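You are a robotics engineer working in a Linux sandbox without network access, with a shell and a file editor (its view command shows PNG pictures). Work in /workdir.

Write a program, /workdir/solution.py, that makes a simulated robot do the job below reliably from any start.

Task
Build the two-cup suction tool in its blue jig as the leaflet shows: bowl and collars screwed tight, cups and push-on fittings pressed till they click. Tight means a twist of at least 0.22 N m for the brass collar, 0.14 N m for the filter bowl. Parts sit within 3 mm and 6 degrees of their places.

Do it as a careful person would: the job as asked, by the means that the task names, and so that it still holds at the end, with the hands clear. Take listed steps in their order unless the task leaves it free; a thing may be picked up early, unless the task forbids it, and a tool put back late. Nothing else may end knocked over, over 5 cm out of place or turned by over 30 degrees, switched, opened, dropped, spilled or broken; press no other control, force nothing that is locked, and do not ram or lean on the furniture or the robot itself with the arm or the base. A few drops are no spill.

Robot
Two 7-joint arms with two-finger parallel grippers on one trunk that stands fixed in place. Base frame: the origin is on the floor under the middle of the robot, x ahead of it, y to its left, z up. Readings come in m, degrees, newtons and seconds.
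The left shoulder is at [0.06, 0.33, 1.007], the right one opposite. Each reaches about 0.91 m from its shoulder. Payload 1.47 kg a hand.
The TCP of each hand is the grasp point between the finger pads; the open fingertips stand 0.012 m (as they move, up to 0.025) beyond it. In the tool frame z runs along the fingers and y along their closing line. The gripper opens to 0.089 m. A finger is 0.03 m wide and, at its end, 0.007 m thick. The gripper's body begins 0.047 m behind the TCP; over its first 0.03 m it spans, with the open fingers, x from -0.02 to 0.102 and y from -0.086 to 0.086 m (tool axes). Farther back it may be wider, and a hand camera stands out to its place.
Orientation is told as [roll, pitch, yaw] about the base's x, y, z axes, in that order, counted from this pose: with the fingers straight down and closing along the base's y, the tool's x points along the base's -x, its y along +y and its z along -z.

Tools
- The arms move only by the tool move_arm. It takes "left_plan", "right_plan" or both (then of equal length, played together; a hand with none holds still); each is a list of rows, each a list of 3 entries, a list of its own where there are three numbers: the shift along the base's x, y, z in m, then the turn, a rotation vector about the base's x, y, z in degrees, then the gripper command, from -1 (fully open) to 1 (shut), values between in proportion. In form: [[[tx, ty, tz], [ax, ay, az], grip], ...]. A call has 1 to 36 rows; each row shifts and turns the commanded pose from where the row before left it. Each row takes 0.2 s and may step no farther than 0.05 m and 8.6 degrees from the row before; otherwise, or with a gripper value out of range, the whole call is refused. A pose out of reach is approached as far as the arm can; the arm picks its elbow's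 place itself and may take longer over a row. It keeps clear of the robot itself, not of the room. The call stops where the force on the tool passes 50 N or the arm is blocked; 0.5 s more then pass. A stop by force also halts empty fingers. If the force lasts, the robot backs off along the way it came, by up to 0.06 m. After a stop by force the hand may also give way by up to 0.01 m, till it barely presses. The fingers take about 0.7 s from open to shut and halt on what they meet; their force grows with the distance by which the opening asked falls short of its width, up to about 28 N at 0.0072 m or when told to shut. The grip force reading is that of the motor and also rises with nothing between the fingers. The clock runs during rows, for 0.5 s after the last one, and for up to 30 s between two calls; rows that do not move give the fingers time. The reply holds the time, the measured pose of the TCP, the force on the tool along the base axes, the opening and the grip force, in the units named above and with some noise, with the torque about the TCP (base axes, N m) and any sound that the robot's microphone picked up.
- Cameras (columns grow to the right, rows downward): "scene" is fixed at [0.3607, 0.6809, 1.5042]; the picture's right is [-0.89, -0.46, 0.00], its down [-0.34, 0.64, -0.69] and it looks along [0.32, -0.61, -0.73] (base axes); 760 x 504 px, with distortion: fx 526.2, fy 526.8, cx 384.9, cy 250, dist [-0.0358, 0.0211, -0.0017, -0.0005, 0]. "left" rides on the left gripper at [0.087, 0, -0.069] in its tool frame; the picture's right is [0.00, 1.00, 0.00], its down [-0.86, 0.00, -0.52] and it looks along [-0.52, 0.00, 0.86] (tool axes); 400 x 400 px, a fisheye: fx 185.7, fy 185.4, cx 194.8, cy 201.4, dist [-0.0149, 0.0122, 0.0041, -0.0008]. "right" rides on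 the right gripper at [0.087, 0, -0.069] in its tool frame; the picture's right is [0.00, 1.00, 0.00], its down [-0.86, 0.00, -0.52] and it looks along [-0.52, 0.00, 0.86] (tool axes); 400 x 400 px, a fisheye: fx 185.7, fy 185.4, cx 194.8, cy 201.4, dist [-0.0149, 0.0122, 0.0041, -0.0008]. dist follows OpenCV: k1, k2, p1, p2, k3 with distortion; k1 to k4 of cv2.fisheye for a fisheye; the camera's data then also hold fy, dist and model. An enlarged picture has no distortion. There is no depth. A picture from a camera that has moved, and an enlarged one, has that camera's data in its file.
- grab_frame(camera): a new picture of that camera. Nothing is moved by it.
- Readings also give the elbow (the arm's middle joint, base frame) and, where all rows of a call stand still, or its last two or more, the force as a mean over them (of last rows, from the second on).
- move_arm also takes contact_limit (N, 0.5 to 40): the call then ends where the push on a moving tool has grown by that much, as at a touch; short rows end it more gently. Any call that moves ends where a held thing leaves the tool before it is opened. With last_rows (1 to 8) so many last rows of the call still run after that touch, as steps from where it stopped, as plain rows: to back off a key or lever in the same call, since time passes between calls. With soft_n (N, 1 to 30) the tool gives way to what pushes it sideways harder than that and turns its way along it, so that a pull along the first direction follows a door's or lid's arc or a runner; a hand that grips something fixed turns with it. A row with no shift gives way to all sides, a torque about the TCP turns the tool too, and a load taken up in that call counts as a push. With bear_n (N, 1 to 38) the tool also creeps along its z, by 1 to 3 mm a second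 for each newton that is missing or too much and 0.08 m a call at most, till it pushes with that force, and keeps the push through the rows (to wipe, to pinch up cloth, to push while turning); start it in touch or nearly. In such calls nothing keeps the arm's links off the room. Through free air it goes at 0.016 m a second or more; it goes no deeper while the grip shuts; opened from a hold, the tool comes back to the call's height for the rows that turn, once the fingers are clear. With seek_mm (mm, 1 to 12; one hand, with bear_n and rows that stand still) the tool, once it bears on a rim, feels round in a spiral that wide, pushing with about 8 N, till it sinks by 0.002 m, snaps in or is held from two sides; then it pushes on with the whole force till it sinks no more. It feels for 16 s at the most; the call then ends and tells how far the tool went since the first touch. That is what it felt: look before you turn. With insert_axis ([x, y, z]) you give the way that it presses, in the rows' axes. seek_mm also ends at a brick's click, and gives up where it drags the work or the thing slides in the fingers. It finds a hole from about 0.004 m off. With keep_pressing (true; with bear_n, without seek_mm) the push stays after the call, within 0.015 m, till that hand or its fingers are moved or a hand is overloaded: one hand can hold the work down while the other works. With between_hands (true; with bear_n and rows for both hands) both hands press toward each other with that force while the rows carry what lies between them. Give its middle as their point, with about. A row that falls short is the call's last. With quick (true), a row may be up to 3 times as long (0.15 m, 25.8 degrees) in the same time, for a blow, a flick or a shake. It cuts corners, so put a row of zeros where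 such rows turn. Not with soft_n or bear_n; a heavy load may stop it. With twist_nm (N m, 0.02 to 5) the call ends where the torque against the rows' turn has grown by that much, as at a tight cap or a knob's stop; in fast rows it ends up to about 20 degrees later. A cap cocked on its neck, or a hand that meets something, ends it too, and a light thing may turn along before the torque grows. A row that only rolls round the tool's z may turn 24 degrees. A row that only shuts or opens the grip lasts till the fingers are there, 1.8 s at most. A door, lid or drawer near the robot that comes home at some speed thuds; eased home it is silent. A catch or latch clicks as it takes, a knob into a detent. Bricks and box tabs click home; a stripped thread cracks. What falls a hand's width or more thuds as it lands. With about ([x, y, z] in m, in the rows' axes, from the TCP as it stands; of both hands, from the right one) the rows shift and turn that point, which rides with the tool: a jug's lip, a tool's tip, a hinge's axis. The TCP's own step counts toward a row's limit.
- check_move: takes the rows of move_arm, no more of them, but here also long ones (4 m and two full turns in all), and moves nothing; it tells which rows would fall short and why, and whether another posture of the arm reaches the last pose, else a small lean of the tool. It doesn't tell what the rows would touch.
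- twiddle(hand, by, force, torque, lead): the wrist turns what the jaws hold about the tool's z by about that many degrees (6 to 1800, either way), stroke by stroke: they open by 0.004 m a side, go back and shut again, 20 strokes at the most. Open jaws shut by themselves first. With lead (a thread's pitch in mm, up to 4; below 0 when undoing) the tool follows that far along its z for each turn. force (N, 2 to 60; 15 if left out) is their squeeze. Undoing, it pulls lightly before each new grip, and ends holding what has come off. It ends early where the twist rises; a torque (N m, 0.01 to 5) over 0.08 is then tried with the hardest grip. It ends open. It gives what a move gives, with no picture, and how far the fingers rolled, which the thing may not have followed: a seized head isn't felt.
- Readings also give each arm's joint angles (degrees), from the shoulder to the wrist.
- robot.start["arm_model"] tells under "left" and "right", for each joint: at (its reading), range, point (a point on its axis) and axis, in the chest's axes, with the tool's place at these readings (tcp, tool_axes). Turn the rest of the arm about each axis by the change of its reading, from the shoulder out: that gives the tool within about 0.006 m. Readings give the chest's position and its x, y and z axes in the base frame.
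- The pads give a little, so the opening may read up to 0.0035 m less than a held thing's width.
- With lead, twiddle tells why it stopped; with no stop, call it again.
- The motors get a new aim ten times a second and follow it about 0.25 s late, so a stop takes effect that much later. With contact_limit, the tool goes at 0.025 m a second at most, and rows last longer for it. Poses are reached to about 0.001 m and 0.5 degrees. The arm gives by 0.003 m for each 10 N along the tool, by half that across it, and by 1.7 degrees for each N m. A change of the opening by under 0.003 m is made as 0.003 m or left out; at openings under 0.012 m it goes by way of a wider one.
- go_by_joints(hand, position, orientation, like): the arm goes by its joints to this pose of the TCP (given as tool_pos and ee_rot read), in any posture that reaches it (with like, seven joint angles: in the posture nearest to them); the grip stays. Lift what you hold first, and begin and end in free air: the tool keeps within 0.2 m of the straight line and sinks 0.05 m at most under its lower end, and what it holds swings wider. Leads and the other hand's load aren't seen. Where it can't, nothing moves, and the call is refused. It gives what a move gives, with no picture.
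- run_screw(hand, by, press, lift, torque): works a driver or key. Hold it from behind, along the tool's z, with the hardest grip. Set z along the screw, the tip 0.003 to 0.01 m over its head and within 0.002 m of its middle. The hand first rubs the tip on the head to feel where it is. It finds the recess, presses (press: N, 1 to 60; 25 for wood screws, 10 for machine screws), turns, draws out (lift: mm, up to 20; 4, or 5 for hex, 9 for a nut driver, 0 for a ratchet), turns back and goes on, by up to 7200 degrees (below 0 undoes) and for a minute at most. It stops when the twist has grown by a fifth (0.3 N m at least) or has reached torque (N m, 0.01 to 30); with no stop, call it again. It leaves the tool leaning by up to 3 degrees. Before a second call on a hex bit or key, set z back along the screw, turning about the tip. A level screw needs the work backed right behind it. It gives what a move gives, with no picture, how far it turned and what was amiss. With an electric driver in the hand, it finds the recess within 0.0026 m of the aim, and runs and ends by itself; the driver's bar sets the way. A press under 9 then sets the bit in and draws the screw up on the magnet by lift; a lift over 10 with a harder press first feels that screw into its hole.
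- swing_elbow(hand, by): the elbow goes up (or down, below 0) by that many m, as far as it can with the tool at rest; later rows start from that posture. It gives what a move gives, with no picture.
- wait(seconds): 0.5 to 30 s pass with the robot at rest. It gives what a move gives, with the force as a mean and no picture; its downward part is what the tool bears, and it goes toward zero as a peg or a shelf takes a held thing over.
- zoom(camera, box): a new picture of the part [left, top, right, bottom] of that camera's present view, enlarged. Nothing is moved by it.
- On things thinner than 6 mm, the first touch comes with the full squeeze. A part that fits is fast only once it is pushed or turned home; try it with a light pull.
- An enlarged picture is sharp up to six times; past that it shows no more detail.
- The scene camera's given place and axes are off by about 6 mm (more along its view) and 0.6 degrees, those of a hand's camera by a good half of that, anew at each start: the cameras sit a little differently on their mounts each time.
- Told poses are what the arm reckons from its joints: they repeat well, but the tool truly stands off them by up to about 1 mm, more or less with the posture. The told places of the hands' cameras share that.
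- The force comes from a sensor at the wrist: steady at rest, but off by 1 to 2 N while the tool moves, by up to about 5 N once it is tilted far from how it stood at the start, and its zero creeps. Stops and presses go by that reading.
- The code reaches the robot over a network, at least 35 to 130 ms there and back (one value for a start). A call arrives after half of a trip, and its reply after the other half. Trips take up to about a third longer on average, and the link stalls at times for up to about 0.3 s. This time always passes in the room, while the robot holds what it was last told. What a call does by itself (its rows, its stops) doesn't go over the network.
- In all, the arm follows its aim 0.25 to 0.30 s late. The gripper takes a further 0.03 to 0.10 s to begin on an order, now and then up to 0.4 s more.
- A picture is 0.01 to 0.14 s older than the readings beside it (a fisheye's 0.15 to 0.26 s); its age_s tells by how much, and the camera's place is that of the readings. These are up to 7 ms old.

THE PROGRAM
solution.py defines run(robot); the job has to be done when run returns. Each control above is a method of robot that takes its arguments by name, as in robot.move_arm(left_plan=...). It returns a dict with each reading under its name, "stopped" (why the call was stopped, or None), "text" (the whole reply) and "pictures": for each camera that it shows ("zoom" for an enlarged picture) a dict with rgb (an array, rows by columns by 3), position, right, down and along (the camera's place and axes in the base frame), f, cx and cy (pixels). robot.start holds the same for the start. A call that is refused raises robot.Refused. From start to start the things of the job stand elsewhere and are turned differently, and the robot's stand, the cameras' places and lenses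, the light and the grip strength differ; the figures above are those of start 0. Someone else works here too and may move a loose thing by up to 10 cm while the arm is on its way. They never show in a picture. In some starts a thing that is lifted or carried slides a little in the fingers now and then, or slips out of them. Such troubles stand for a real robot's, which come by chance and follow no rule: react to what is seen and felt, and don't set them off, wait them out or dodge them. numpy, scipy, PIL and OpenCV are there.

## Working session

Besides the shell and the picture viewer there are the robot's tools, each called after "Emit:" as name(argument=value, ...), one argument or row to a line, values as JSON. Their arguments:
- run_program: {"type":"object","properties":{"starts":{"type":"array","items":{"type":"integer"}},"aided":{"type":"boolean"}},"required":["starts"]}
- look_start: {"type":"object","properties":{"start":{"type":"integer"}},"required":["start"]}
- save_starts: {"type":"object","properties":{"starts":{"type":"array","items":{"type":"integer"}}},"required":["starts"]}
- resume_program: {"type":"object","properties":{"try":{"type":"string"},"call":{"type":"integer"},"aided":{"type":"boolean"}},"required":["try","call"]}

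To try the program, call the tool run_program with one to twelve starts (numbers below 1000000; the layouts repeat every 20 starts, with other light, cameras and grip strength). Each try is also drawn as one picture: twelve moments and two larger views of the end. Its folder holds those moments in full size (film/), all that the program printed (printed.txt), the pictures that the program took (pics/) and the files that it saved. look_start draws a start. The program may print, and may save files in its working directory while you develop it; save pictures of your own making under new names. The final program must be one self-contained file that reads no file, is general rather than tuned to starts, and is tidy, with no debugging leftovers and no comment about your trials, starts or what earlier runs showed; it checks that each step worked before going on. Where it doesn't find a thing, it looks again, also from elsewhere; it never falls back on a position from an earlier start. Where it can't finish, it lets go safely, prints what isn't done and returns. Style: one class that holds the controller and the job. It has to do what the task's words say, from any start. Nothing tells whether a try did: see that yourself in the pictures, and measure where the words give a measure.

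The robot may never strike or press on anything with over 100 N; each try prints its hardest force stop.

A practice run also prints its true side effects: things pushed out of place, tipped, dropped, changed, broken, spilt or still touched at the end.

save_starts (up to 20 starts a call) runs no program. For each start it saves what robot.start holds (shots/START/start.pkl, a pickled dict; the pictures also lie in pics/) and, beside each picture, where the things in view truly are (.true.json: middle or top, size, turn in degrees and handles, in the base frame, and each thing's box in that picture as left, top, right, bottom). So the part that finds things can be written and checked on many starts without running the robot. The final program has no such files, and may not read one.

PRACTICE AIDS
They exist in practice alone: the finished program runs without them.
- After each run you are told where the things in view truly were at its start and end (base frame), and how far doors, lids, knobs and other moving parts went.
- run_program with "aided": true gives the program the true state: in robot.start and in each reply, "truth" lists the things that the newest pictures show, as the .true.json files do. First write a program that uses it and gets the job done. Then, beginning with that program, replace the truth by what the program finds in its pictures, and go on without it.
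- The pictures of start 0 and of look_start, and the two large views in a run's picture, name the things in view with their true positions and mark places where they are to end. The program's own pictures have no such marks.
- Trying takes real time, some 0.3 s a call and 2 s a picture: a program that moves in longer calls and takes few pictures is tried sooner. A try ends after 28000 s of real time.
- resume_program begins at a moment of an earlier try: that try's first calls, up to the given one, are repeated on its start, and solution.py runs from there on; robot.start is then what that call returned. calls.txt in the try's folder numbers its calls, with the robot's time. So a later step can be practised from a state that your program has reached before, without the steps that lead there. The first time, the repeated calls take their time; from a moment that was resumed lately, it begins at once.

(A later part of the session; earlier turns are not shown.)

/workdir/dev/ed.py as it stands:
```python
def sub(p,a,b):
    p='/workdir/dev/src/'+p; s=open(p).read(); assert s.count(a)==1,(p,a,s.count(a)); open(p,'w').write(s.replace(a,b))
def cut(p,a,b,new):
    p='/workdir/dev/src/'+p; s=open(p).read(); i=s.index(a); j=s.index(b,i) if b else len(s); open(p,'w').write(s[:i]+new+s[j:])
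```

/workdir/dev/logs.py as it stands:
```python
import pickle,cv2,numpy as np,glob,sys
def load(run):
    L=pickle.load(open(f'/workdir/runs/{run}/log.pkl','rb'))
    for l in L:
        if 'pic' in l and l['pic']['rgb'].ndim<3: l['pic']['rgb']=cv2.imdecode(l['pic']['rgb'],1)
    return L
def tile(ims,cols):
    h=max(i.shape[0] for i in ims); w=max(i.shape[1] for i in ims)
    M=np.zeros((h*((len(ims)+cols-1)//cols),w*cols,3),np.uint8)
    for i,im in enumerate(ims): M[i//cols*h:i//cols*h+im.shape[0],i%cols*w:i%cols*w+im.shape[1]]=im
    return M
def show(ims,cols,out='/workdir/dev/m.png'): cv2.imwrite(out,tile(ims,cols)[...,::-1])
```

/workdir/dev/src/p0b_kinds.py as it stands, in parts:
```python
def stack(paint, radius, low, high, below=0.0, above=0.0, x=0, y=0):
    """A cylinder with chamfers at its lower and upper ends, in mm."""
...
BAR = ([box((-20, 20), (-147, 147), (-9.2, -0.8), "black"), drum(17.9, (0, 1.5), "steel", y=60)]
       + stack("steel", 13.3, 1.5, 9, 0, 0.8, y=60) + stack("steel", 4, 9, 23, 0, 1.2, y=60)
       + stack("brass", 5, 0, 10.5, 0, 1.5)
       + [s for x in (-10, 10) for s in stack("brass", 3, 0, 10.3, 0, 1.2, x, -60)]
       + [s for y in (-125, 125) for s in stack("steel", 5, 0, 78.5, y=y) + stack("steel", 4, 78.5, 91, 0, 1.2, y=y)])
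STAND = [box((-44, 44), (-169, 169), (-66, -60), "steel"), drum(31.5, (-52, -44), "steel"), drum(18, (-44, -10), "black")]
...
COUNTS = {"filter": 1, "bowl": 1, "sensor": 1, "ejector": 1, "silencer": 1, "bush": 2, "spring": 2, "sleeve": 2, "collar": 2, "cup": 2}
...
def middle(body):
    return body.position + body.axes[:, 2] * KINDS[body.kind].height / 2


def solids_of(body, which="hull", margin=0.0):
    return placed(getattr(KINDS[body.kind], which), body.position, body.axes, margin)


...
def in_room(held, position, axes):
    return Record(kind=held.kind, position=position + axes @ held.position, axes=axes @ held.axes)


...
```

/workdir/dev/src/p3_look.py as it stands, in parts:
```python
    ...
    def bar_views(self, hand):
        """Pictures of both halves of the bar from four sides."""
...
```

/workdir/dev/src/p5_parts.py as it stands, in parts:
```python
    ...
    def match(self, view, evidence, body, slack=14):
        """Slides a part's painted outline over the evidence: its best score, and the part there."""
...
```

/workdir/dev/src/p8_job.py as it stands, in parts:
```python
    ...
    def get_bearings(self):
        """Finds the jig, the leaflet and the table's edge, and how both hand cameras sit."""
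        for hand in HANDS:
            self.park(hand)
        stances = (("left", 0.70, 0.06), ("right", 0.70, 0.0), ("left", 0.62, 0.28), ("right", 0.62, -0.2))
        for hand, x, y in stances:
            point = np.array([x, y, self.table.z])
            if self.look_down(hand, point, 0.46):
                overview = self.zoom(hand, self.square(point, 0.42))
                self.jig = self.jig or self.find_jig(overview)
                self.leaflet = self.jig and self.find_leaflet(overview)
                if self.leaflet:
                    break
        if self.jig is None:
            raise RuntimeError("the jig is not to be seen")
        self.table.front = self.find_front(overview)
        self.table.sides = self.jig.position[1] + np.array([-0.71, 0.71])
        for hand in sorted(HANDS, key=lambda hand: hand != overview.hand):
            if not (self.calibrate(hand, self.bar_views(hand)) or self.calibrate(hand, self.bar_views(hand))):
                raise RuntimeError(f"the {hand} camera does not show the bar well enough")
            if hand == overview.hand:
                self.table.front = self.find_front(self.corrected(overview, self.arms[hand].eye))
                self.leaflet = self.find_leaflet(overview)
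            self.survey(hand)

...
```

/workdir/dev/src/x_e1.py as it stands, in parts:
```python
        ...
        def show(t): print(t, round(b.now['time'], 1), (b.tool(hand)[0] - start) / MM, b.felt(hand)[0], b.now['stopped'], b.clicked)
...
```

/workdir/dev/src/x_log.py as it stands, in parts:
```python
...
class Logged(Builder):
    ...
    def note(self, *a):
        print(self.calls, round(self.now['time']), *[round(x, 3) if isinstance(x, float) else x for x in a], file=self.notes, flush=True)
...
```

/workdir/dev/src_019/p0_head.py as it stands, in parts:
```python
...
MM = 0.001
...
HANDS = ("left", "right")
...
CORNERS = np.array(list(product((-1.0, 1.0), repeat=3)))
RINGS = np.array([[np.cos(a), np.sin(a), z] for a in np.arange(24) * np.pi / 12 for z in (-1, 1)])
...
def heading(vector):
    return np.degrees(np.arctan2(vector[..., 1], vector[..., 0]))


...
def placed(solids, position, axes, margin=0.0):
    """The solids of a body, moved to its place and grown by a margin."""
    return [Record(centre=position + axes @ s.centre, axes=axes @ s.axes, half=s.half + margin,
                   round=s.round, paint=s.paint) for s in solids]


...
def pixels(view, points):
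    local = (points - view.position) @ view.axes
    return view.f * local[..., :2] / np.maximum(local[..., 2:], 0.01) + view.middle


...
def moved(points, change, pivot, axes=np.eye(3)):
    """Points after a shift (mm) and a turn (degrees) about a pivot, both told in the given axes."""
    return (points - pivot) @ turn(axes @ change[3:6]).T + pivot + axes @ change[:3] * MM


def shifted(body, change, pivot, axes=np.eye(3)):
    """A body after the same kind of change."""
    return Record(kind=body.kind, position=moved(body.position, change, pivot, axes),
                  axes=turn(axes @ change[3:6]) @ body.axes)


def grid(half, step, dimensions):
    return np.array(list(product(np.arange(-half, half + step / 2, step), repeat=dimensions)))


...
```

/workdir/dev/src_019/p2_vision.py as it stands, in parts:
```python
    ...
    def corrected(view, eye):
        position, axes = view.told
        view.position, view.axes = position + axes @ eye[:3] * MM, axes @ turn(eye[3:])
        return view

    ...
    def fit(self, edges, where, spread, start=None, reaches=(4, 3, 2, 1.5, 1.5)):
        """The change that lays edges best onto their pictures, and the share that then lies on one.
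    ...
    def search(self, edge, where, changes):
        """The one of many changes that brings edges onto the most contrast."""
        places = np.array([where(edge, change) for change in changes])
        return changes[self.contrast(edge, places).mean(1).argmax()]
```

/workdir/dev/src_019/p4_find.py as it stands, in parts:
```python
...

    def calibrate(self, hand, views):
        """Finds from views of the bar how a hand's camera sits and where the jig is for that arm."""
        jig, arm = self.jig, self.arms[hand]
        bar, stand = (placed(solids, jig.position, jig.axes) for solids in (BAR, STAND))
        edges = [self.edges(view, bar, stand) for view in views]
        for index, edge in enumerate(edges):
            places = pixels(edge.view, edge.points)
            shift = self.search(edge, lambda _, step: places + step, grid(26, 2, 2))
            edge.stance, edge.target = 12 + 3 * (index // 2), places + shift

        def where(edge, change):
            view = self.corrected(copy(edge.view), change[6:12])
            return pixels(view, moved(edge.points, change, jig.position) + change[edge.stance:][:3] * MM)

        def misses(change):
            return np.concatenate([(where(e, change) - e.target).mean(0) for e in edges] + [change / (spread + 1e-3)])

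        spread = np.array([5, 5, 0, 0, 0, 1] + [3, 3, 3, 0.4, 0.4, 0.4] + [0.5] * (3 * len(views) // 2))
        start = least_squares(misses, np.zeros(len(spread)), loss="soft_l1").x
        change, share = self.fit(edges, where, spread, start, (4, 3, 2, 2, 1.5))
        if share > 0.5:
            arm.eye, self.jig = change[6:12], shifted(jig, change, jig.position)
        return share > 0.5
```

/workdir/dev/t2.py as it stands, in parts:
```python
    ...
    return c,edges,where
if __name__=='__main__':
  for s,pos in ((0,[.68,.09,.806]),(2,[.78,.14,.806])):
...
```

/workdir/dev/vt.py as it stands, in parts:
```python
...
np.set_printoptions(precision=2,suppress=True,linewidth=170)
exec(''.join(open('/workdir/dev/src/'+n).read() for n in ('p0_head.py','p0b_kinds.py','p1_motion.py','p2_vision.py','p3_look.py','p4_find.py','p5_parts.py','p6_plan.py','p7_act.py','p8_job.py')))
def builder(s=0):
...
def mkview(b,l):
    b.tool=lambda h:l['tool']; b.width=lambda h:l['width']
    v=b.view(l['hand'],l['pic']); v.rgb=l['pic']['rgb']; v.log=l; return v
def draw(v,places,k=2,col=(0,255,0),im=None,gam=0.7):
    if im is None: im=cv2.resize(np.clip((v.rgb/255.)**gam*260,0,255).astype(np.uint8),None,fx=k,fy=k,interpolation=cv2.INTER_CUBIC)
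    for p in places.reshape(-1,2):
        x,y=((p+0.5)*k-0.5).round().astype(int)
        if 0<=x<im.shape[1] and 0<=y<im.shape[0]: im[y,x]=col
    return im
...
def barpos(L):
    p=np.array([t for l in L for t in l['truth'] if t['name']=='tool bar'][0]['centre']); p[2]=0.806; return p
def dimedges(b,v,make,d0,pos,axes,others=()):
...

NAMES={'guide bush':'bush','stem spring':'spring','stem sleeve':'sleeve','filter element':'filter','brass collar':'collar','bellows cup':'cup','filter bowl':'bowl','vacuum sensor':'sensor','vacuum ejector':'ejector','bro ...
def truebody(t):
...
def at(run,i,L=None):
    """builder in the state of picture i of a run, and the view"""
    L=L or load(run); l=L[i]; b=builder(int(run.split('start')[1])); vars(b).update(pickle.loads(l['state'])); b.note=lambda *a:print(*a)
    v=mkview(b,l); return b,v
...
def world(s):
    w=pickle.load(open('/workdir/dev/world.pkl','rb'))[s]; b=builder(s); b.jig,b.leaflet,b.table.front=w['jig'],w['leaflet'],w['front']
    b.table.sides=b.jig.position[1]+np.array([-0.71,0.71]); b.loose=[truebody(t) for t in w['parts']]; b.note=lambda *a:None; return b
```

View /workdir/dev/m.png

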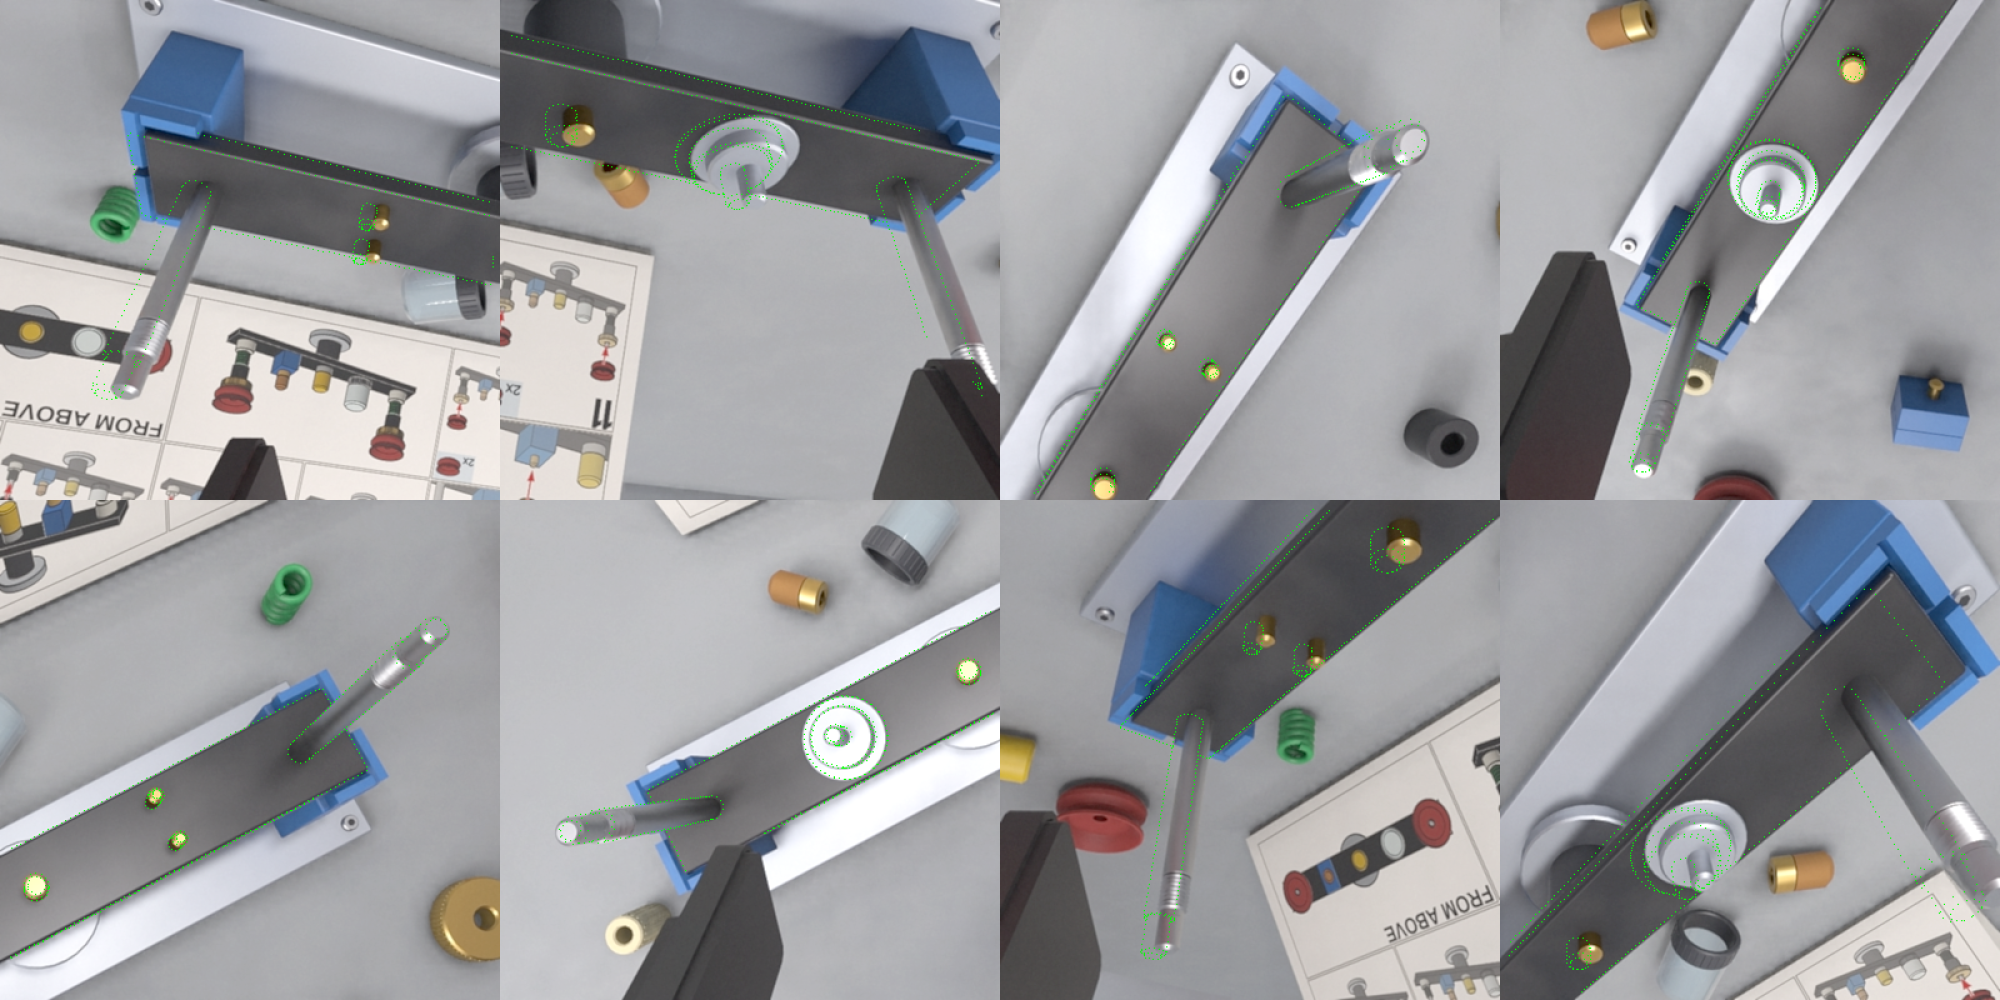

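```bash
cd /workdir/dev; python3 - <<'E'
from ed import *
cut('p4_find.py','''    def calibrate(self''',None,'''    def register(self, hand, views):
        """Lays the bar onto views of it by moving the jig and a hand's camera; tells the share that fits."""
        jig, arm = self.jig, self.arms[hand]
        bar, stand = (placed(solids, jig.position, jig.axes) for solids in (BAR, STAND))
        edges = [self.edges(self.corrected(view, arm.eye), bar, stand) for view in views]
        for index, edge in enumerate(edges):
            places = pixels(edge.view, edge.points)
            shift = self.search(edge, lambda _, step: places + step, grid(36, 2, 2))
            edge.stance, edge.target = 12 + 3 * (index // 2), places + shift

        def where(edge, change):
            view = self.corrected(copy(edge.view), change[6:12])
            return pixels(view, moved(edge.points, change, jig.position) + change[edge.stance:][:3] * MM)

        def misses(change):
            return np.concatenate([(where(e, change) - e.target).mean(0) for e in edges] + [change / (spread + 1e-3)])

        spread = np.array([5, 5, 0, 0, 0, 1] + [3, 3, 3, 0.4, 0.4, 0.4] + [0.5] * (3 * len(views) // 2))
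        start = least_squares(misses, np.zeros(len(spread)), loss="soft_l1").x
        change, share = self.fit(edges, where, spread, start, (4, 3, 2, 2, 1.5))
        arm.eye, self.jig = change[6:12], shifted(jig, change, jig.position)
        self.note("register", hand, share, change[:12], np.abs(change[12:]).max())
        return share

    def calibrate(self, hand):
        """Finds from views of the bar how a hand's camera sits and where the jig is for that arm."""
        tries = [(0.0, self.arms[hand].eye, self.jig)]
        for _ in range(3):
            views = self.bar_views(hand)
            for _ in range(3 if len(views) > 4 else 0):
                tries.append((self.register(hand, views), self.arms[hand].eye, self.jig))
            share, self.arms[hand].eye, self.jig = max(tries, key=lambda attempt: attempt[0])
            if share > 0.68:
                return
        if share < 0.5:
            raise RuntimeError(f"the {hand} camera does not show the bar well enough")
''')
sub('p8_job.py','''            if not (self.calibrate(hand, self.bar_views(hand)) or self.calibrate(hand, self.bar_views(hand))):
                raise RuntimeError(f"the {hand} camera does not show the bar well enough")
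''','''            self.calibrate(hand)
''')
E
cat > t30.py <<'E'
from vt import *
for run in sys.argv[1:]:
  L=load(run)
  for h in HANDS:
    I=[i for i,l in enumerate(L) if l['tag']=='bar_views' and l['hand']==h][:8]
    if not I: continue
    b,_=at(run,I[0],L); V=[mkview(b,L[i]) for i in I]; N=[]; b.note=lambda *a:N.append(a); t=time.time()
    for k in range(3): b.register(h,V)
    print(run,h[0],[round(float(n[2]),2) for n in N],[round(float(n[4]),1) for n in N],(N[0][3][6:9]-N[2][3][6:9]).round(1),(N[1][3][6:9]-N[2][3][6:9]).round(1),N[0][3][:2].round(),round(time.time()-t))
E
(OMP_NUM_THREADS=1 python3 t30.py 019_start{5,7,10,11,13,14,16,18,19} > /tmp/a.txt 2>&1 &) ; OMP_NUM_THREADS=1 python3 t30.py 026_start{0,1,3,4,6,7,8,9,11,12,14,15}; cat /tmp/a.txt
```

```text
026_start0 l [0.87, 0.87, 0.87] [0.4, 0.4, 0.4] [-0.  0. -0.] [-0.  0. -0.] [-1.  1.] 3
026_start0 r [0.87, 0.87, 0.87] [0.2, 0.2, 0.2] [-0. -0.  0.] [ 0. -0.  0.] [-0. -2.] 3
026_start1 l [0.84, 0.86, 0.86] [0.4, 0.4, 0.4] [-0.  0.  0.] [ 0. -0. -0.] [-1. 10.] 3
026_start1 r [0.87, 0.86, 0.86] [0.4, 0.4, 0.4] [ 0.  0. -0.] [-0.  0.  0.] [2. 3.] 3
026_start3 l [0.87, 0.88, 0.88] [0.5, 0.5, 0.5] [-0.  0. -0.] [ 0. -0. -0.] [ 1. -2.] 2
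026_start3 r [0.88, 0.88, 0.88] [0.4, 0.4, 0.4] [-0. -0.  0.] [-0. -0.  0.] [ 1. -2.] 3
026_start4 l [0.87, 0.87, 0.87] [0.4, 0.4, 0.4] [-0.  0.  0.] [-0.  0.  0.] [-2. -3.] 3
026_start4 r [0.87, 0.87, 0.88] [0.3, 0.3, 0.3] [ 0.  0. -0.] [0. 0. 0.] [-0.  2.] 3
026_start6 l [0.89, 0.89, 0.89] [0.4, 0.4, 0.4] [-0. -0. -0.] [-0.  0. -0.] [ 4. -1.] 3
026_start6 r [0.85, 0.85, 0.85] [0.4, 0.4, 0.4] [-0.  0. -0.] [ 0. -0.  0.] [ 0. -1.] 3
026_start7 l [0.87, 0.88, 0.88] [0.5, 0.5, 0.5] [ 0. -0.  0.] [ 0. -0.  0.] [-3. -5.] 3
026_start7 r [0.85, 0.86, 0.86] [0.3, 0.3, 0.3] [ 0.1 -0.  -0. ] [-0. -0. -0.] [-0.  0.] 3
026_start8 l [0.8, 0.81, 0.81] [0.9, 0.9, 0.9] [-0.1  0.  -0.1] [-0.  0. -0.] [  1. -10.] 3
026_start8 r [0.89, 0.9, 0.9] [0.4, 0.4, 0.4] [ 0.  0. -0.] [ 0. -0. -0.] [ 2. -1.] 3
026_start9 l [0.85, 0.85, 0.85] [0.6, 0.6, 0.6] [-0. -0. -0.] [-0.  0. -0.] [2. 3.] 3
026_start9 r [0.88, 0.88, 0.88] [0.3, 0.3, 0.3] [ 0.  0. -0.] [ 0. -0.  0.] [2. 1.] 3
026_start11 l [0.83, 0.83, 0.83] [0.3, 0.3, 0.3] [-0. -0.  0.] [ 0. -0.  0.] [1. 4.] 3
026_start11 r [0.88, 0.88, 0.88] [0.5, 0.5, 0.5] [-0. -0.  0.] [ 0. -0. -0.] [-0. -0.] 3
026_start12 l [0.86, 0.87, 0.87] [0.4, 0.4, 0.4] [-0. -0.  0.] [-0.  0.  0.] [-1. -1.] 3
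026_start12 r [0.87, 0.87, 0.87] [0.2, 0.2, 0.2] [ 0.  0. -0.] [ 0. -0. -0.] [-1. -0.] 3
026_start14 l [0.88, 0.88, 0.88] [0.3, 0.3, 0.3] [-0. -0.  0.] [-0.  0.  0.] [1. 3.] 3
026_start14 r [0.9, 0.9, 0.9] [0.3, 0.3, 0.3] [ 0. -0.  0.] [-0.  0.  0.] [-1. -1.] 3
026_start15 l [0.87, 0.86, 0.86] [0.2, 0.3, 0.3] [-0.2  0.   0. ] [-0. -0. -0.] [3. 0.] 3
026_start15 r [0.86, 0.86, 0.86] [0.3, 0.3, 0.3] [0. 0. 0.] [ 0.  0. -0.] [-1.  0.] 3
019_start5 l [0.87, 0.87, 0.87] [0.4, 0.4, 0.4] [-0. -0.  0.] [-0. -0.  0.] [1. 2.] 3
019_start5 r [0.88, 0.88, 0.88] [0.5, 0.5, 0.5] [ 0. -0.  0.] [-0.  0.  0.] [-1.  1.] 3
019_start7 l [0.88, 0.89, 0.89] [0.4, 0.4, 0.4] [0. 0. 0.] [-0.  0. -0.] [-3. -5.] 3
019_start7 r [0.85, 0.86, 0.85] [0.4, 0.4, 0.4] [ 0.1 -0.  -0. ] [ 0. -0. -0.] [-0.  0.] 3
019_start10 l [0.86, 0.86, 0.86] [0.3, 0.3, 0.3] [-0.  0.  0.] [-0.  0.  0.] [-3.  5.] 3
019_start10 r [0.87, 0.87, 0.87] [0.2, 0.2, 0.2] [-0. -0.  0.] [-0.  0.  0.] [1. 1.] 3
019_start11 l [0.84, 0.84, 0.84] [0.2, 0.2, 0.2] [ 0. -0.  0.] [-0.  0.  0.] [1. 1.] 3
019_start11 r [0.88, 0.88, 0.88] [0.4, 0.4, 0.4] [-0. -0.  0.] [-0. -0.  0.] [-0. -0.] 2
019_start13 l [0.88, 0.88, 0.88] [0.5, 0.5, 0.5] [-0.2 -0.  -0. ] [ 0.  0. -0.] [3. 4.] 3
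019_start13 r [0.89, 0.89, 0.89] [0.2, 0.2, 0.2] [-0. -0.  0.] [0. 0. 0.] [1. 1.] 3
019_start14 l [0.89, 0.89, 0.89] [0.5, 0.5, 0.5] [ 0. -0. -0.] [-0.  0.  0.] [1. 3.] 3
019_start14 r [0.9, 0.9, 0.9] [0.3, 0.3, 0.3] [ 0.  0. -0.] [0. 0. 0.] [-1. -0.] 3
019_start16 l [0.88, 0.89, 0.89] [0.5, 0.5, 0.5] [-0. -0.  0.] [-0.  0.  0.] [-3.  2.] 3
019_start16 r [0.9, 0.9, 0.9] [0.3, 0.3, 0.3] [-0. -0. -0.] [-0. -0. -0.] [2. 2.] 3
019_start18 l [0.88, 0.88, 0.88] [0.3, 0.3, 0.3] [-0.  0. -0.] [0. 0. 0.] [ 3. -2.] 3
019_start18 r [0.88, 0.88, 0.88] [0.3, 0.3, 0.3] [-0.  0. -0.] [-0.  0.  0.] [-1.  2.] 3
019_start19 l [0.87, 0.88, 0.88] [0.4, 0.4, 0.4] [ 0. -0.  0.] [-0.  0. -0.] [-0. -6.] 3
019_start19 r [0.88, 0.88, 0.88] [0.3, 0.3, 0.3] [-0.  0. -0.] [-0. -0. -0.] [0. 2.] 3
```

```bash
cd /workdir/dev; cat > t31.py <<'E'
import re,glob,collections,sys
D=collections.defaultdict(list)
for f in sorted(glob.glob(f'/workdir/runs/{sys.argv[1]}_start*/notes.txt')):
    kind=None; seq=[]
    for line in open(f):
        w=line.split()
        if len(w)<3: continue
        if w[2]=='load': kind=w[3]; seq=[]
        if w[2]=='sink' and kind: seq.append(('' if w[3]=='True' else '!')+str(round(float(w[4]),1)))
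        if w[2] in('inspect','TROUBLE','advance') and kind:
            if seq: D[kind].append('>'.join(seq))
            kind=None
for k,v in D.items(): print(k,' '.join(v))
E
python3 t31.py 026
```

```text
filter !12.3>0.1 !13.5>0.1 !12.2>-0.2 !11.7>-0.0 !13.0>0.1 !11.4>-0.1 !11.6>-0.1 !11.8>-0.2 0.0 -0.3 !12.0>!0.1 -0.1
bowl -0.2 !2.2 0.1 -0.3 -0.2 0.1 !0.7 -0.3 -0.2 -0.1 !-0.4 !1.3
sensor 0.0 !7.3>0.3 -0.1 !6.4>0.2 0.1 !5.9>-0.4 0.4 -0.0 0.4 0.3 0.2
ejector -0.4 !7.8>-0.1 !13.5>!13.5>!13.1>!11.0>!4.5>!12.0>!4.4>!13.4>!13.3>!13.2>!13.0>!13.1>!12.7>!4.3>!4.1>!8.2>!4.3>!6.4>!10.2>!4.3>!10.7>!4.3 0.2 !7.7>!0.2 !7.7>0.2 !6.4>-0.0 0.1 -0.1 0.1 !6.9>-0.3
silencer !0.3 0.3 !5.9>0.3 !-0.4 !6.6>0.6 !-1.9 !6.1>-0.1 0.2 0.5
bush -1.8 !56.1>-1.8 -1.8 !55.9>-2.3 !56.3>!43.1>-1.4 !56.1>-2.0 -0.8 !77.8>!64.9>-0.1 0.2 !42.2>-2.2 !56.5>!43.3>-1.3 !42.9>-1.8 -3.0 !56.5>-2.5 -1.6 -1.4 -1.9 -2.3
spring -1.6 -1.5 -2.0 -2.0 -2.1 -1.5 -1.8 -1.8 -1.8 -2.2 0.4 -1.1 0.1 -1.0 -0.8 -1.8 -2.1 -1.6
sleeve 0.2 -0.2 -0.2 0.2 0.0 0.1 0.1 !37.7>-0.0 !38.6>-0.3 0.1 !38.2>!0.2 -0.2 -0.3 !37.6>0.4 !25.1>-0.1 0.2 0.2
collar -0.5 -0.6 !-0.3 -0.6 !3.1>-0.2 !2.1>-0.5 !-0.4 0.0 -0.3 !-0.2 -0.3 -0.4 !-0.2 !-0.1 !-0.4 -0.3
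cup !8.1>-0.3 !8.2>-0.5 !7.9>-0.4 !8.4>-0.6 !7.4>-0.4 !7.1>!-0.9 !7.8>!0.6 !6.8>-1.7 -0.4 !8.8>-0.4 !8.9>0.0 !7.7>-0.2 !8.0>-0.5 -0.6 -0.3 !7.9>-0.7
```

```bash
cd /workdir/dev; grep -nE "ejector|TROUBLE|SLID|STOP|inhand" ../runs/026_start12/notes.txt | sed -n '/advance ejector/,$p' | cut -c1-170 | head -40; sed -n 80,84p src/p0b_kinds.py
```

```text
88:315 465 advance ejector 12
89:315 465 move right ejector [  0.628  -0.075   0.77  173.252   0.   ] [  0.543  -0.032   0.77  320.      0.   ] 5.962
90:329 492 load ejector [-1.009 -0.555  1.086  0.     1.175  0.   ] 0.855
91:329 492 inhand 47 [1.  0.4 0.2] 0
92:331 493 STOP stopped in row 1 (right hand): the held thing left the tool; the commanded pose is now the measured one
93:332 495 TROUBLE something is in the way where the ejector is to be put down
94:332 495 advance ejector 11
95:332 495 HUNT ejector [ 0.543 -0.032  0.88 ]
97:336 501 advance ejector 12
98:336 501 move left ejector [ 0.571 -0.05   0.775 68.696 30.   ] [  0.727   0.03    0.842 180.099  30.   ] 1.525
99:349 526 load ejector [ 2.057 -0.263  0.054  0.     0.519  0.   ] 0.587
100:349 526 inhand 50 [ 1.4 -0.6  0.5] 0
239:586 754 TROUBLE the ejector does not go over its pin
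240:590 763 load ejector [ 0.205 -0.04  -0.003  0.     0.576  0.   ] 0.514
241:590 763 SLID 51 [-2.1  0.4  3.3] 0
242:595 771 advance ejector 12
243:595 771 move right ejector [  0.536  -0.033   0.779 220.047  30.   ] [  0.727   0.031   0.843 180.099  30.   ] 1.284
244:610 796 load ejector [ 0.418  0.839  0.459  0.    -0.7    0.   ] 0.76
245:610 796 inhand 53 [ 0.7 -0.2  0.5] 0
249:622 809 inspect ejector 0.794 -0.107
250:622 809 advance ejector 11
267:648 841 inspect ejector 0.948 -0.543
271:661 867 inhand 58 [-0.2  0.7  0. ] 2
275:680 900 inhand 60 [-0.2  0.2 -0.7] 1
296:719 946 inhand 65 [-0.9 -1.   0. ] 0
305:741 981 inhand 68 [ 0.6  0.1 -0.3] 0
317:770 1023 inhand 71 [-1.2 -0.7 -0.8] 0
333:815 1089 inhand 77 [1.2 0.6 0.1] 0
342:840 1125 inhand 80 [-0.8 -0.1  0.2] 0
351:863 1154 inhand 83 [-0.  -0.  -0.4] 0
382:963 1375 STOP stopped in row 6 (right hand): the held thing left the tool; the commanded pose is now the measured one
384:963 1377 TROUBLE the right arm was stopped on its way: stopped in row 6 (right hand): the held thing left the tool; the commanded pose is now the measured one
391:977 1394 inhand 90 [0.6 0.2 0.3] 0
431:1110 1644 inhand 95 [ 0.5 -0.3 -0.1] 0
465:1158 1691 STOP stopped in row 2 (left hand): the held thing left the tool; the commanded pose is now the measured one
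466:1158 1692 TROUBLE the left hand was stopped as it rose: stopped in row 2 (left hand): the held thing left the tool; the commanded pose is now the measured one
475:1182 1725 inhand 101 [1.9 0.6 0.7] 0
506:1227 1769 STOP stopped in row 2 (right hand): the held thing left the tool; the commanded pose is now the measured one
507:1227 1770 TROUBLE the right hand was stopped as it rose: stopped in row 2 (right hand): the held thing left the tool; the commanded pose is now the measured one
TILTS = (0, 10, 20, 30, 40, -15, -30)
OFFSETS = list(product((0, -0.007, 0.007), (0, 0.006)))
TIPPING_TILTS = (45, 55, 60, -45, -35, -30)
PECKS = [np.zeros(3)] + [far * turn([0, 0, angle])[0] for far, count in ((0.0018, 6), (0.0036, 9))
                         for angle in np.arange(count) * 360 / count]
```

```bash
cd /workdir/dev; sed -n '99,135p' ../runs/026_start12/notes.txt | grep -v bear | cut -c1-120; cat > t28.py <<'E'
from vt import *
run='026_start12'; L=load(run); ims=[]
for i in (49,50,51):
    b,v=at(run,i,L); h=v.hand; im=None
    print(i,L[i]['tag'],[ (t['centre'],t['tilt'],t['yaw']) for t in v.log['truth'] if t['name'] in('vacuum ejector','tool bar')])
    if b.arms[h].load is not None: 
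        p=in_room(b.arms[h].load,*v.tool); print(middle(p),heading(p.axes[:,0]),heading(b.jig.axes[:,0]))
        im=draw(v,pixels(v,b.edges(v,solids_of(p,'look')).points),k=1)
    for p in b.loose: im=draw(v,pixels(v,b.edges(v,solids_of(p,'look')).points),k=1,im=im)
    im=draw(v,pixels(v,b.edges(v,solids_of(b.jig,'look')).points),k=1,im=im,col=(255,0,0)); ims.append(cv2.resize(im,(500,500),interpolation=cv2.INTER_AREA))
show(ims,3)
E
OMP_NUM_THREADS=1 python3 t28.py
```

```text
349 526 load ejector [ 2.057 -0.263  0.054  0.     0.519  0.   ] 0.587
349 526 inhand 50 [ 1.4 -0.6  0.5] 0
349 526 bar 194 [0.017 0.23  0.076 0.    0.    0.   ] 0.897
349 526 barerr [ 0.9 -0.4]
357 535 sink False 13.5 [-0.002  0.103 -0.398]
369 546 sink False 13.5 [-1.704 -0.197 -0.196]
381 556 sink False 13.1 [-0.602  0.503 -0.898]
393 567 sink False 11.0 [-0.804  0.203 -2.496]
399 573 sink False 4.5 [-0.803  0.701 -0.298]
411 586 sink False 12.0 [-0.502 -1.1   -0.998]
49 pick [([0.569, -0.053, 0.757], 0, -24.0), ([0.73, 0.091, 0.825], 0, -90.0)]
50 sight [([0.71, 0.031, 0.886], 0, 90.0), ([0.73, 0.091, 0.825], 0, -90.0)]
[0.71 0.03 0.89] -179.8007978275446 0.09901867138995704
51 put_down [([0.539, -0.029, 0.823], 0, -50.0), ([0.73, 0.091, 0.825], 0, -90.0)]
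[ 0.54 -0.03  0.83] 40.09980662940373 0.09901867138995704
```

View /workdir/dev/m.png

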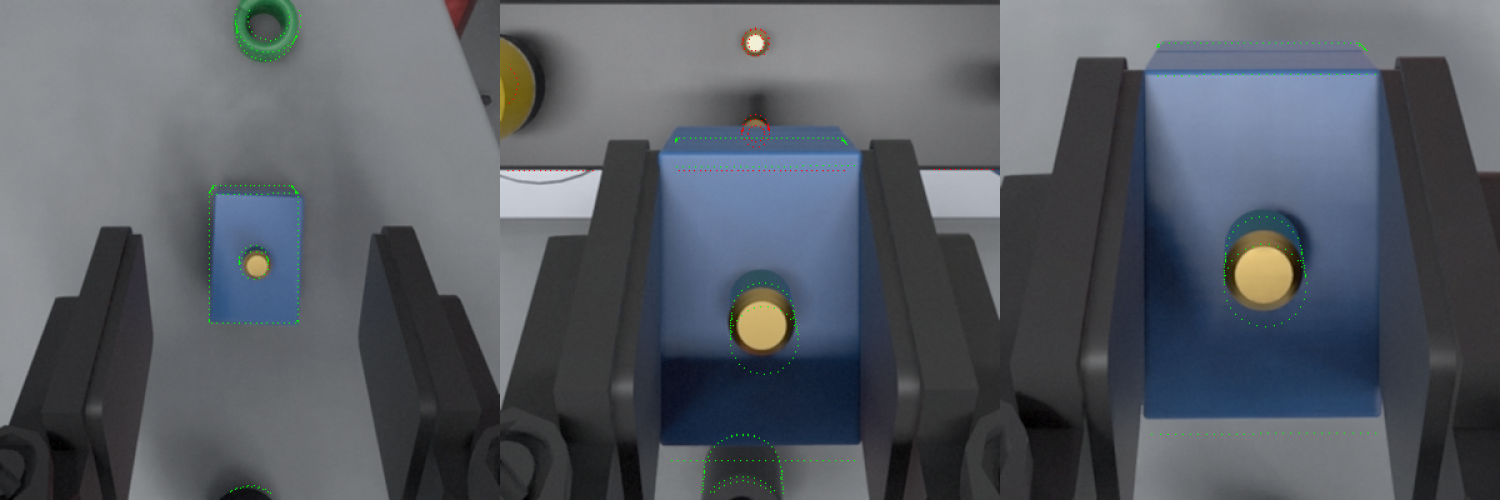

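```bash
cd /workdir/dev; cat > t32.py <<'E'
import re,glob,numpy as np,sys
R=[]
for f in sorted(glob.glob('/workdir/runs/026_start*/notes.txt')):
    T=open(f).read().splitlines()
    for a,b in zip(T,T[1:]):
        m=re.match(r'(\d+) \d+ load (\w+) \[(.*)\] ([\d.]+)',a); n=re.match(r'\d+ \d+ (inhand|SLID) (\d+) \[(.*)\] (-?\d+)',b)
        if m and n:
            R.append((m[2],np.array(m[3].split(),float),float(m[4]),np.array(n[3].split(),float)))
            if n[1]=='SLID' and abs(int(n[4]))<170: print(f[14:25],m[2],m[3],m[4],b)
for lo,hi in ((0,0.45),(0.45,0.6),(0.6,0.8),(0.8,1.1)):
    S=[r for r in R if lo<=r[2]<hi and np.abs(r[3]).max()<4]
    c=np.array([r[1] for r in S]); e=np.array([r[3] for r in S])
    print(lo,len(S),'x',[round(float(np.sqrt(np.mean((e[:,0]-g*c[:,0])**2))),2) for g in (0,.33,.5,.75,1)])
E
python3 t32.py
```

```text
026_start12 ejector  0.205 -0.04  -0.003  0.     0.576  0.    0.514 590 763 SLID 51 [-2.1  0.4  3.3] 0
026_start8/ bowl -0.275  0.029  0.02   0.     0.003  0.    0.323 129 198 SLID 32 [6.7 0.8 1.9] 0
0 36 x [1.06, 0.95, 0.91, 0.9, 0.94]
0.45 30 x [1.01, 0.93, 0.93, 0.98, 1.07]
0.6 57 x [0.78, 0.66, 0.65, 0.73, 0.88]
0.8 70 x [0.81, 0.77, 0.77, 0.81, 0.88]
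```

```bash
cd /workdir/dev; ls ../shots/2/pics; cat t24.py; cat > t33.py <<'E'
from vt import *
def plan(b,marks=(),size=900):
    im=np.full((size,size,3),255,np.uint8); c=b.jig.position
    P=lambda p:(np.stack([(c[1]-p[...,1]),(c[0]-p[...,0])],-1)*size/1.0+size/2).round().astype(np.int32)
    for body,col in [(b.leaflet,(230,230,200)),(b.jig,(150,150,200))]+[(p,(200,60,60)) for p in b.loose]:
        for s in solids_of(body):
            pts=(RINGS if s.round else CORNERS)*s.half@s.axes.T+s.centre; cv2.polylines(im,[cv2.convexHull(P(pts))],True,col,1)
        if body.kind in COUNTS: cv2.putText(im,body.kind[:4],tuple(P(body.position).tolist()),0,0.4,(0,0,0))
    return im
if __name__=='__main__':
    ims=[]
    for s in range(20):
        b=world(s); im=plan(b,size=500)[110:390]; cv2.putText(im,f'{s} x={b.jig.position[0]:.2f} y={b.jig.position[1]:.2f}',(5,15),0,0.5,(0,0,255)); ims.append(im)
    show(ims,4)
E
python3 t33.py
```

```text
000_left.json
000_left.png
000_left.true.json
000_right.json
000_right.png
000_right.true.json
000_scene.json
000_scene.png
000_scene.true.json
from vt import *
b=world(2); part=[p for p in b.loose if p.kind=='bowl'][0]; hand='left'; O=[]
for yaw in range(96,230,5):
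    base=131 if yaw<176 else 221; dev=yaw-base
    body=shifted(part,np.array([0,0,0,0,0,yaw-(heading(part.axes[:,2])+180+(base-131))]),middle(part))
    for tilt in range(15,85,5):
        for sl in (-0.014,-0.007,0,0.007,0.014,0.02):
            for lf in (0,0.005,0.01):
                g=pinch(body,yaw,tilt,False,(sl,lf)); g.dev=dev; g.w=g.width*np.cos(np.radians(dev))+min(0.03,0.044)*abs(np.sin(np.radians(dev)))+0.007; O.append(g)
P=np.array([g.pose for g in O]); st=b.solve(hand,P)[1]; R=[]
obs=b.obstacles([part]); b.obstacles=lambda w=():obs
for g,s in zip(O,st):
    if np.isfinite(s):
        pts=hand_points(round(g.w/MM)); c=b.clearance(g.pose+np.outer((0,0.015,0.03,0.05,0.07),np.eye(5)[2]),pts[pts[:,2]<-0.02])
        R.append((c.min()*1000,c[0]*1000,g.pose[3],g.pose[4],g.dev,g.offset[0]*1000,g.offset[1]*1000,s))
R=np.array(R)
for y in np.unique(R[:,2]): r=R[R[:,2]==y]; print(r[r[:,0].argmax()].round(1))
```

View /workdir/dev/m.png

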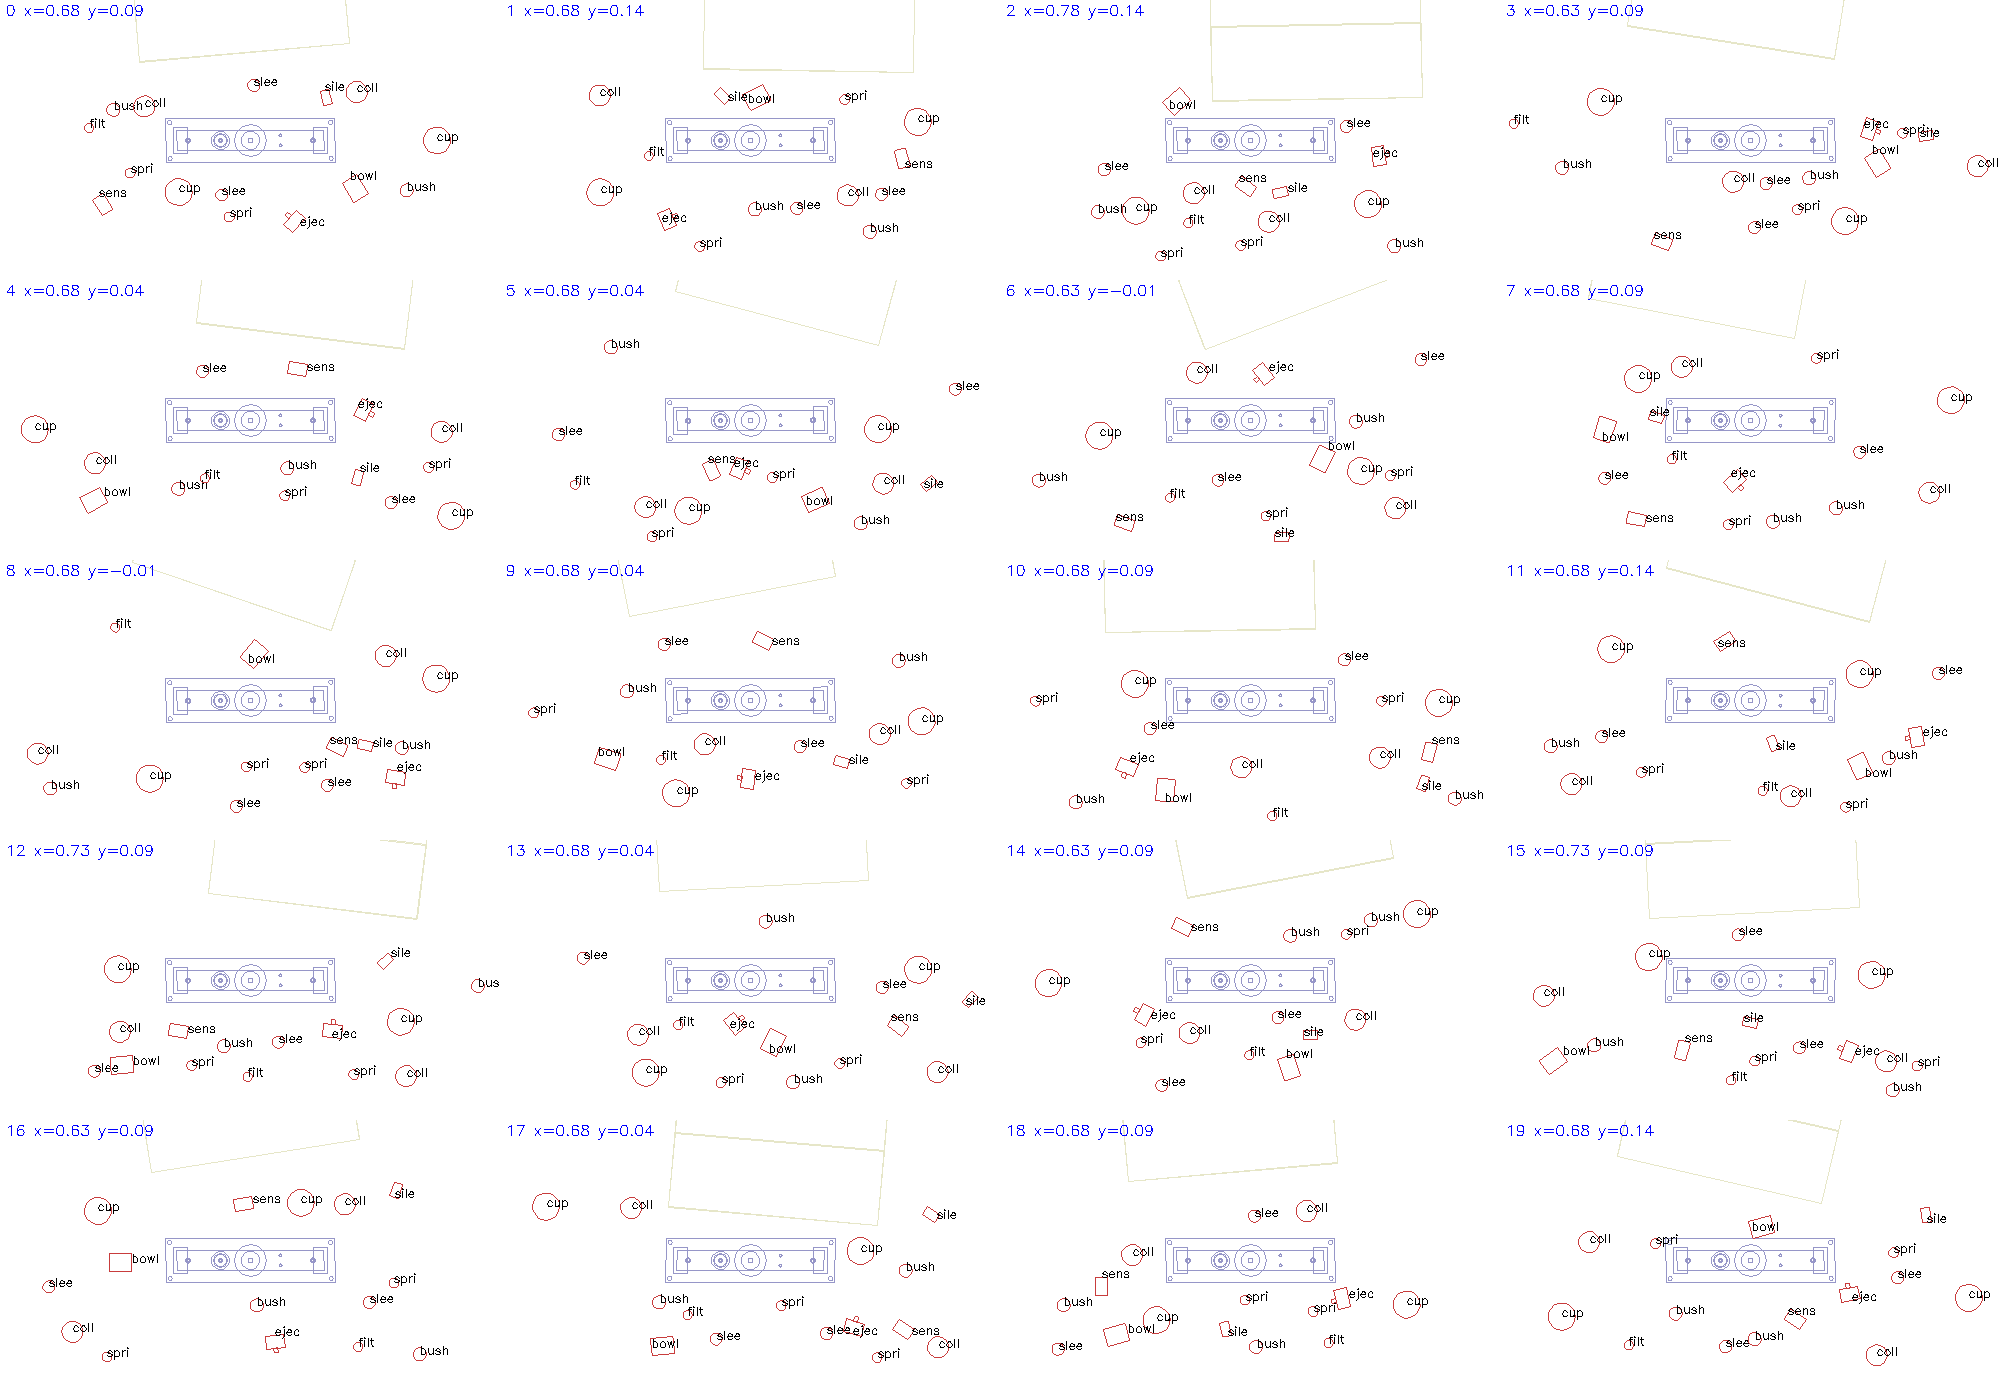

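```bash
cd /workdir/dev; cat > t34.py <<'E'
import re,glob,sys
for f in sorted(sum((glob.glob(f'/workdir/runs/{r}_start*/notes.txt') for r in sys.argv[1:]),[])):
    kind=None; out=[]; last=0; hand=''
    for line in open(f):
        w=line.split()
        if len(w)<3: continue
        if w[2]=='advance': kind=w[3]; last=0
        if w[2]=='bear': last=max(last,float(re.findall(r'-?\d+\.\d*',line)[-1]))
        if w[2]=='HEARD' and re.search('snap|click',line): out.append(f'{kind[:3]}{last:.0f}')
        if w[2]=='STOP' and 'blocked' in line: out.append(f'BLOCK{last:.0f}')
    print(f[14:25],' '.join(out))
E
python3 t34.py 019 026; grep -h "blocked" ../runs/02[67]*/notes.txt | cut -c1-200 | sort | uniq | head -5
```

```text
019_start10 
019_start11 sen0
019_start13 
019_start14 
019_start16 sen0
019_start18 sen0 eje0 BLOCK0 BLOCK0 BLOCK0 BLOCK0 BLOCK0 BLOCK0
019_start19 
019_start5/ sen0 eje0 sil0
019_start7/ 
026_start0/ sen23 eje25
026_start1/ 
026_start11 sen21 eje22 sil11 cup21 cup23
026_start12 sen22 eje21 sil16 cup29 cup23
026_start14 sen24 eje29 sil12 cup30 cup23
026_start15 sen23 eje29 BLOCK30 sil23
026_start3/ sen11 eje17 sil26 cup16 cup19
026_start4/ sen21 eje29 sil0 cup17 cup17
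026_start6/ sen15
026_start7/ sen15 eje28 sil17 cup30 cup22
026_start8/ sen24 eje24 sil12 BLOCK39 cup30 cup17
026_start9/ sen21 eje21 sil23 cup30 cup28
428 636 STOP stopped in row 4 (left hand): the arm was blocked; the commanded pose is now the measured one
430 637 STOP stopped in row 1 (left hand): the arm was blocked; the commanded pose is now the measured one
451 668 STOP stopped in row 4 (left hand): the arm was blocked; the commanded pose is now the measured one
824 1381 STOP stopped in row 1 (left hand): the arm was blocked; the commanded pose is now the measured one
```

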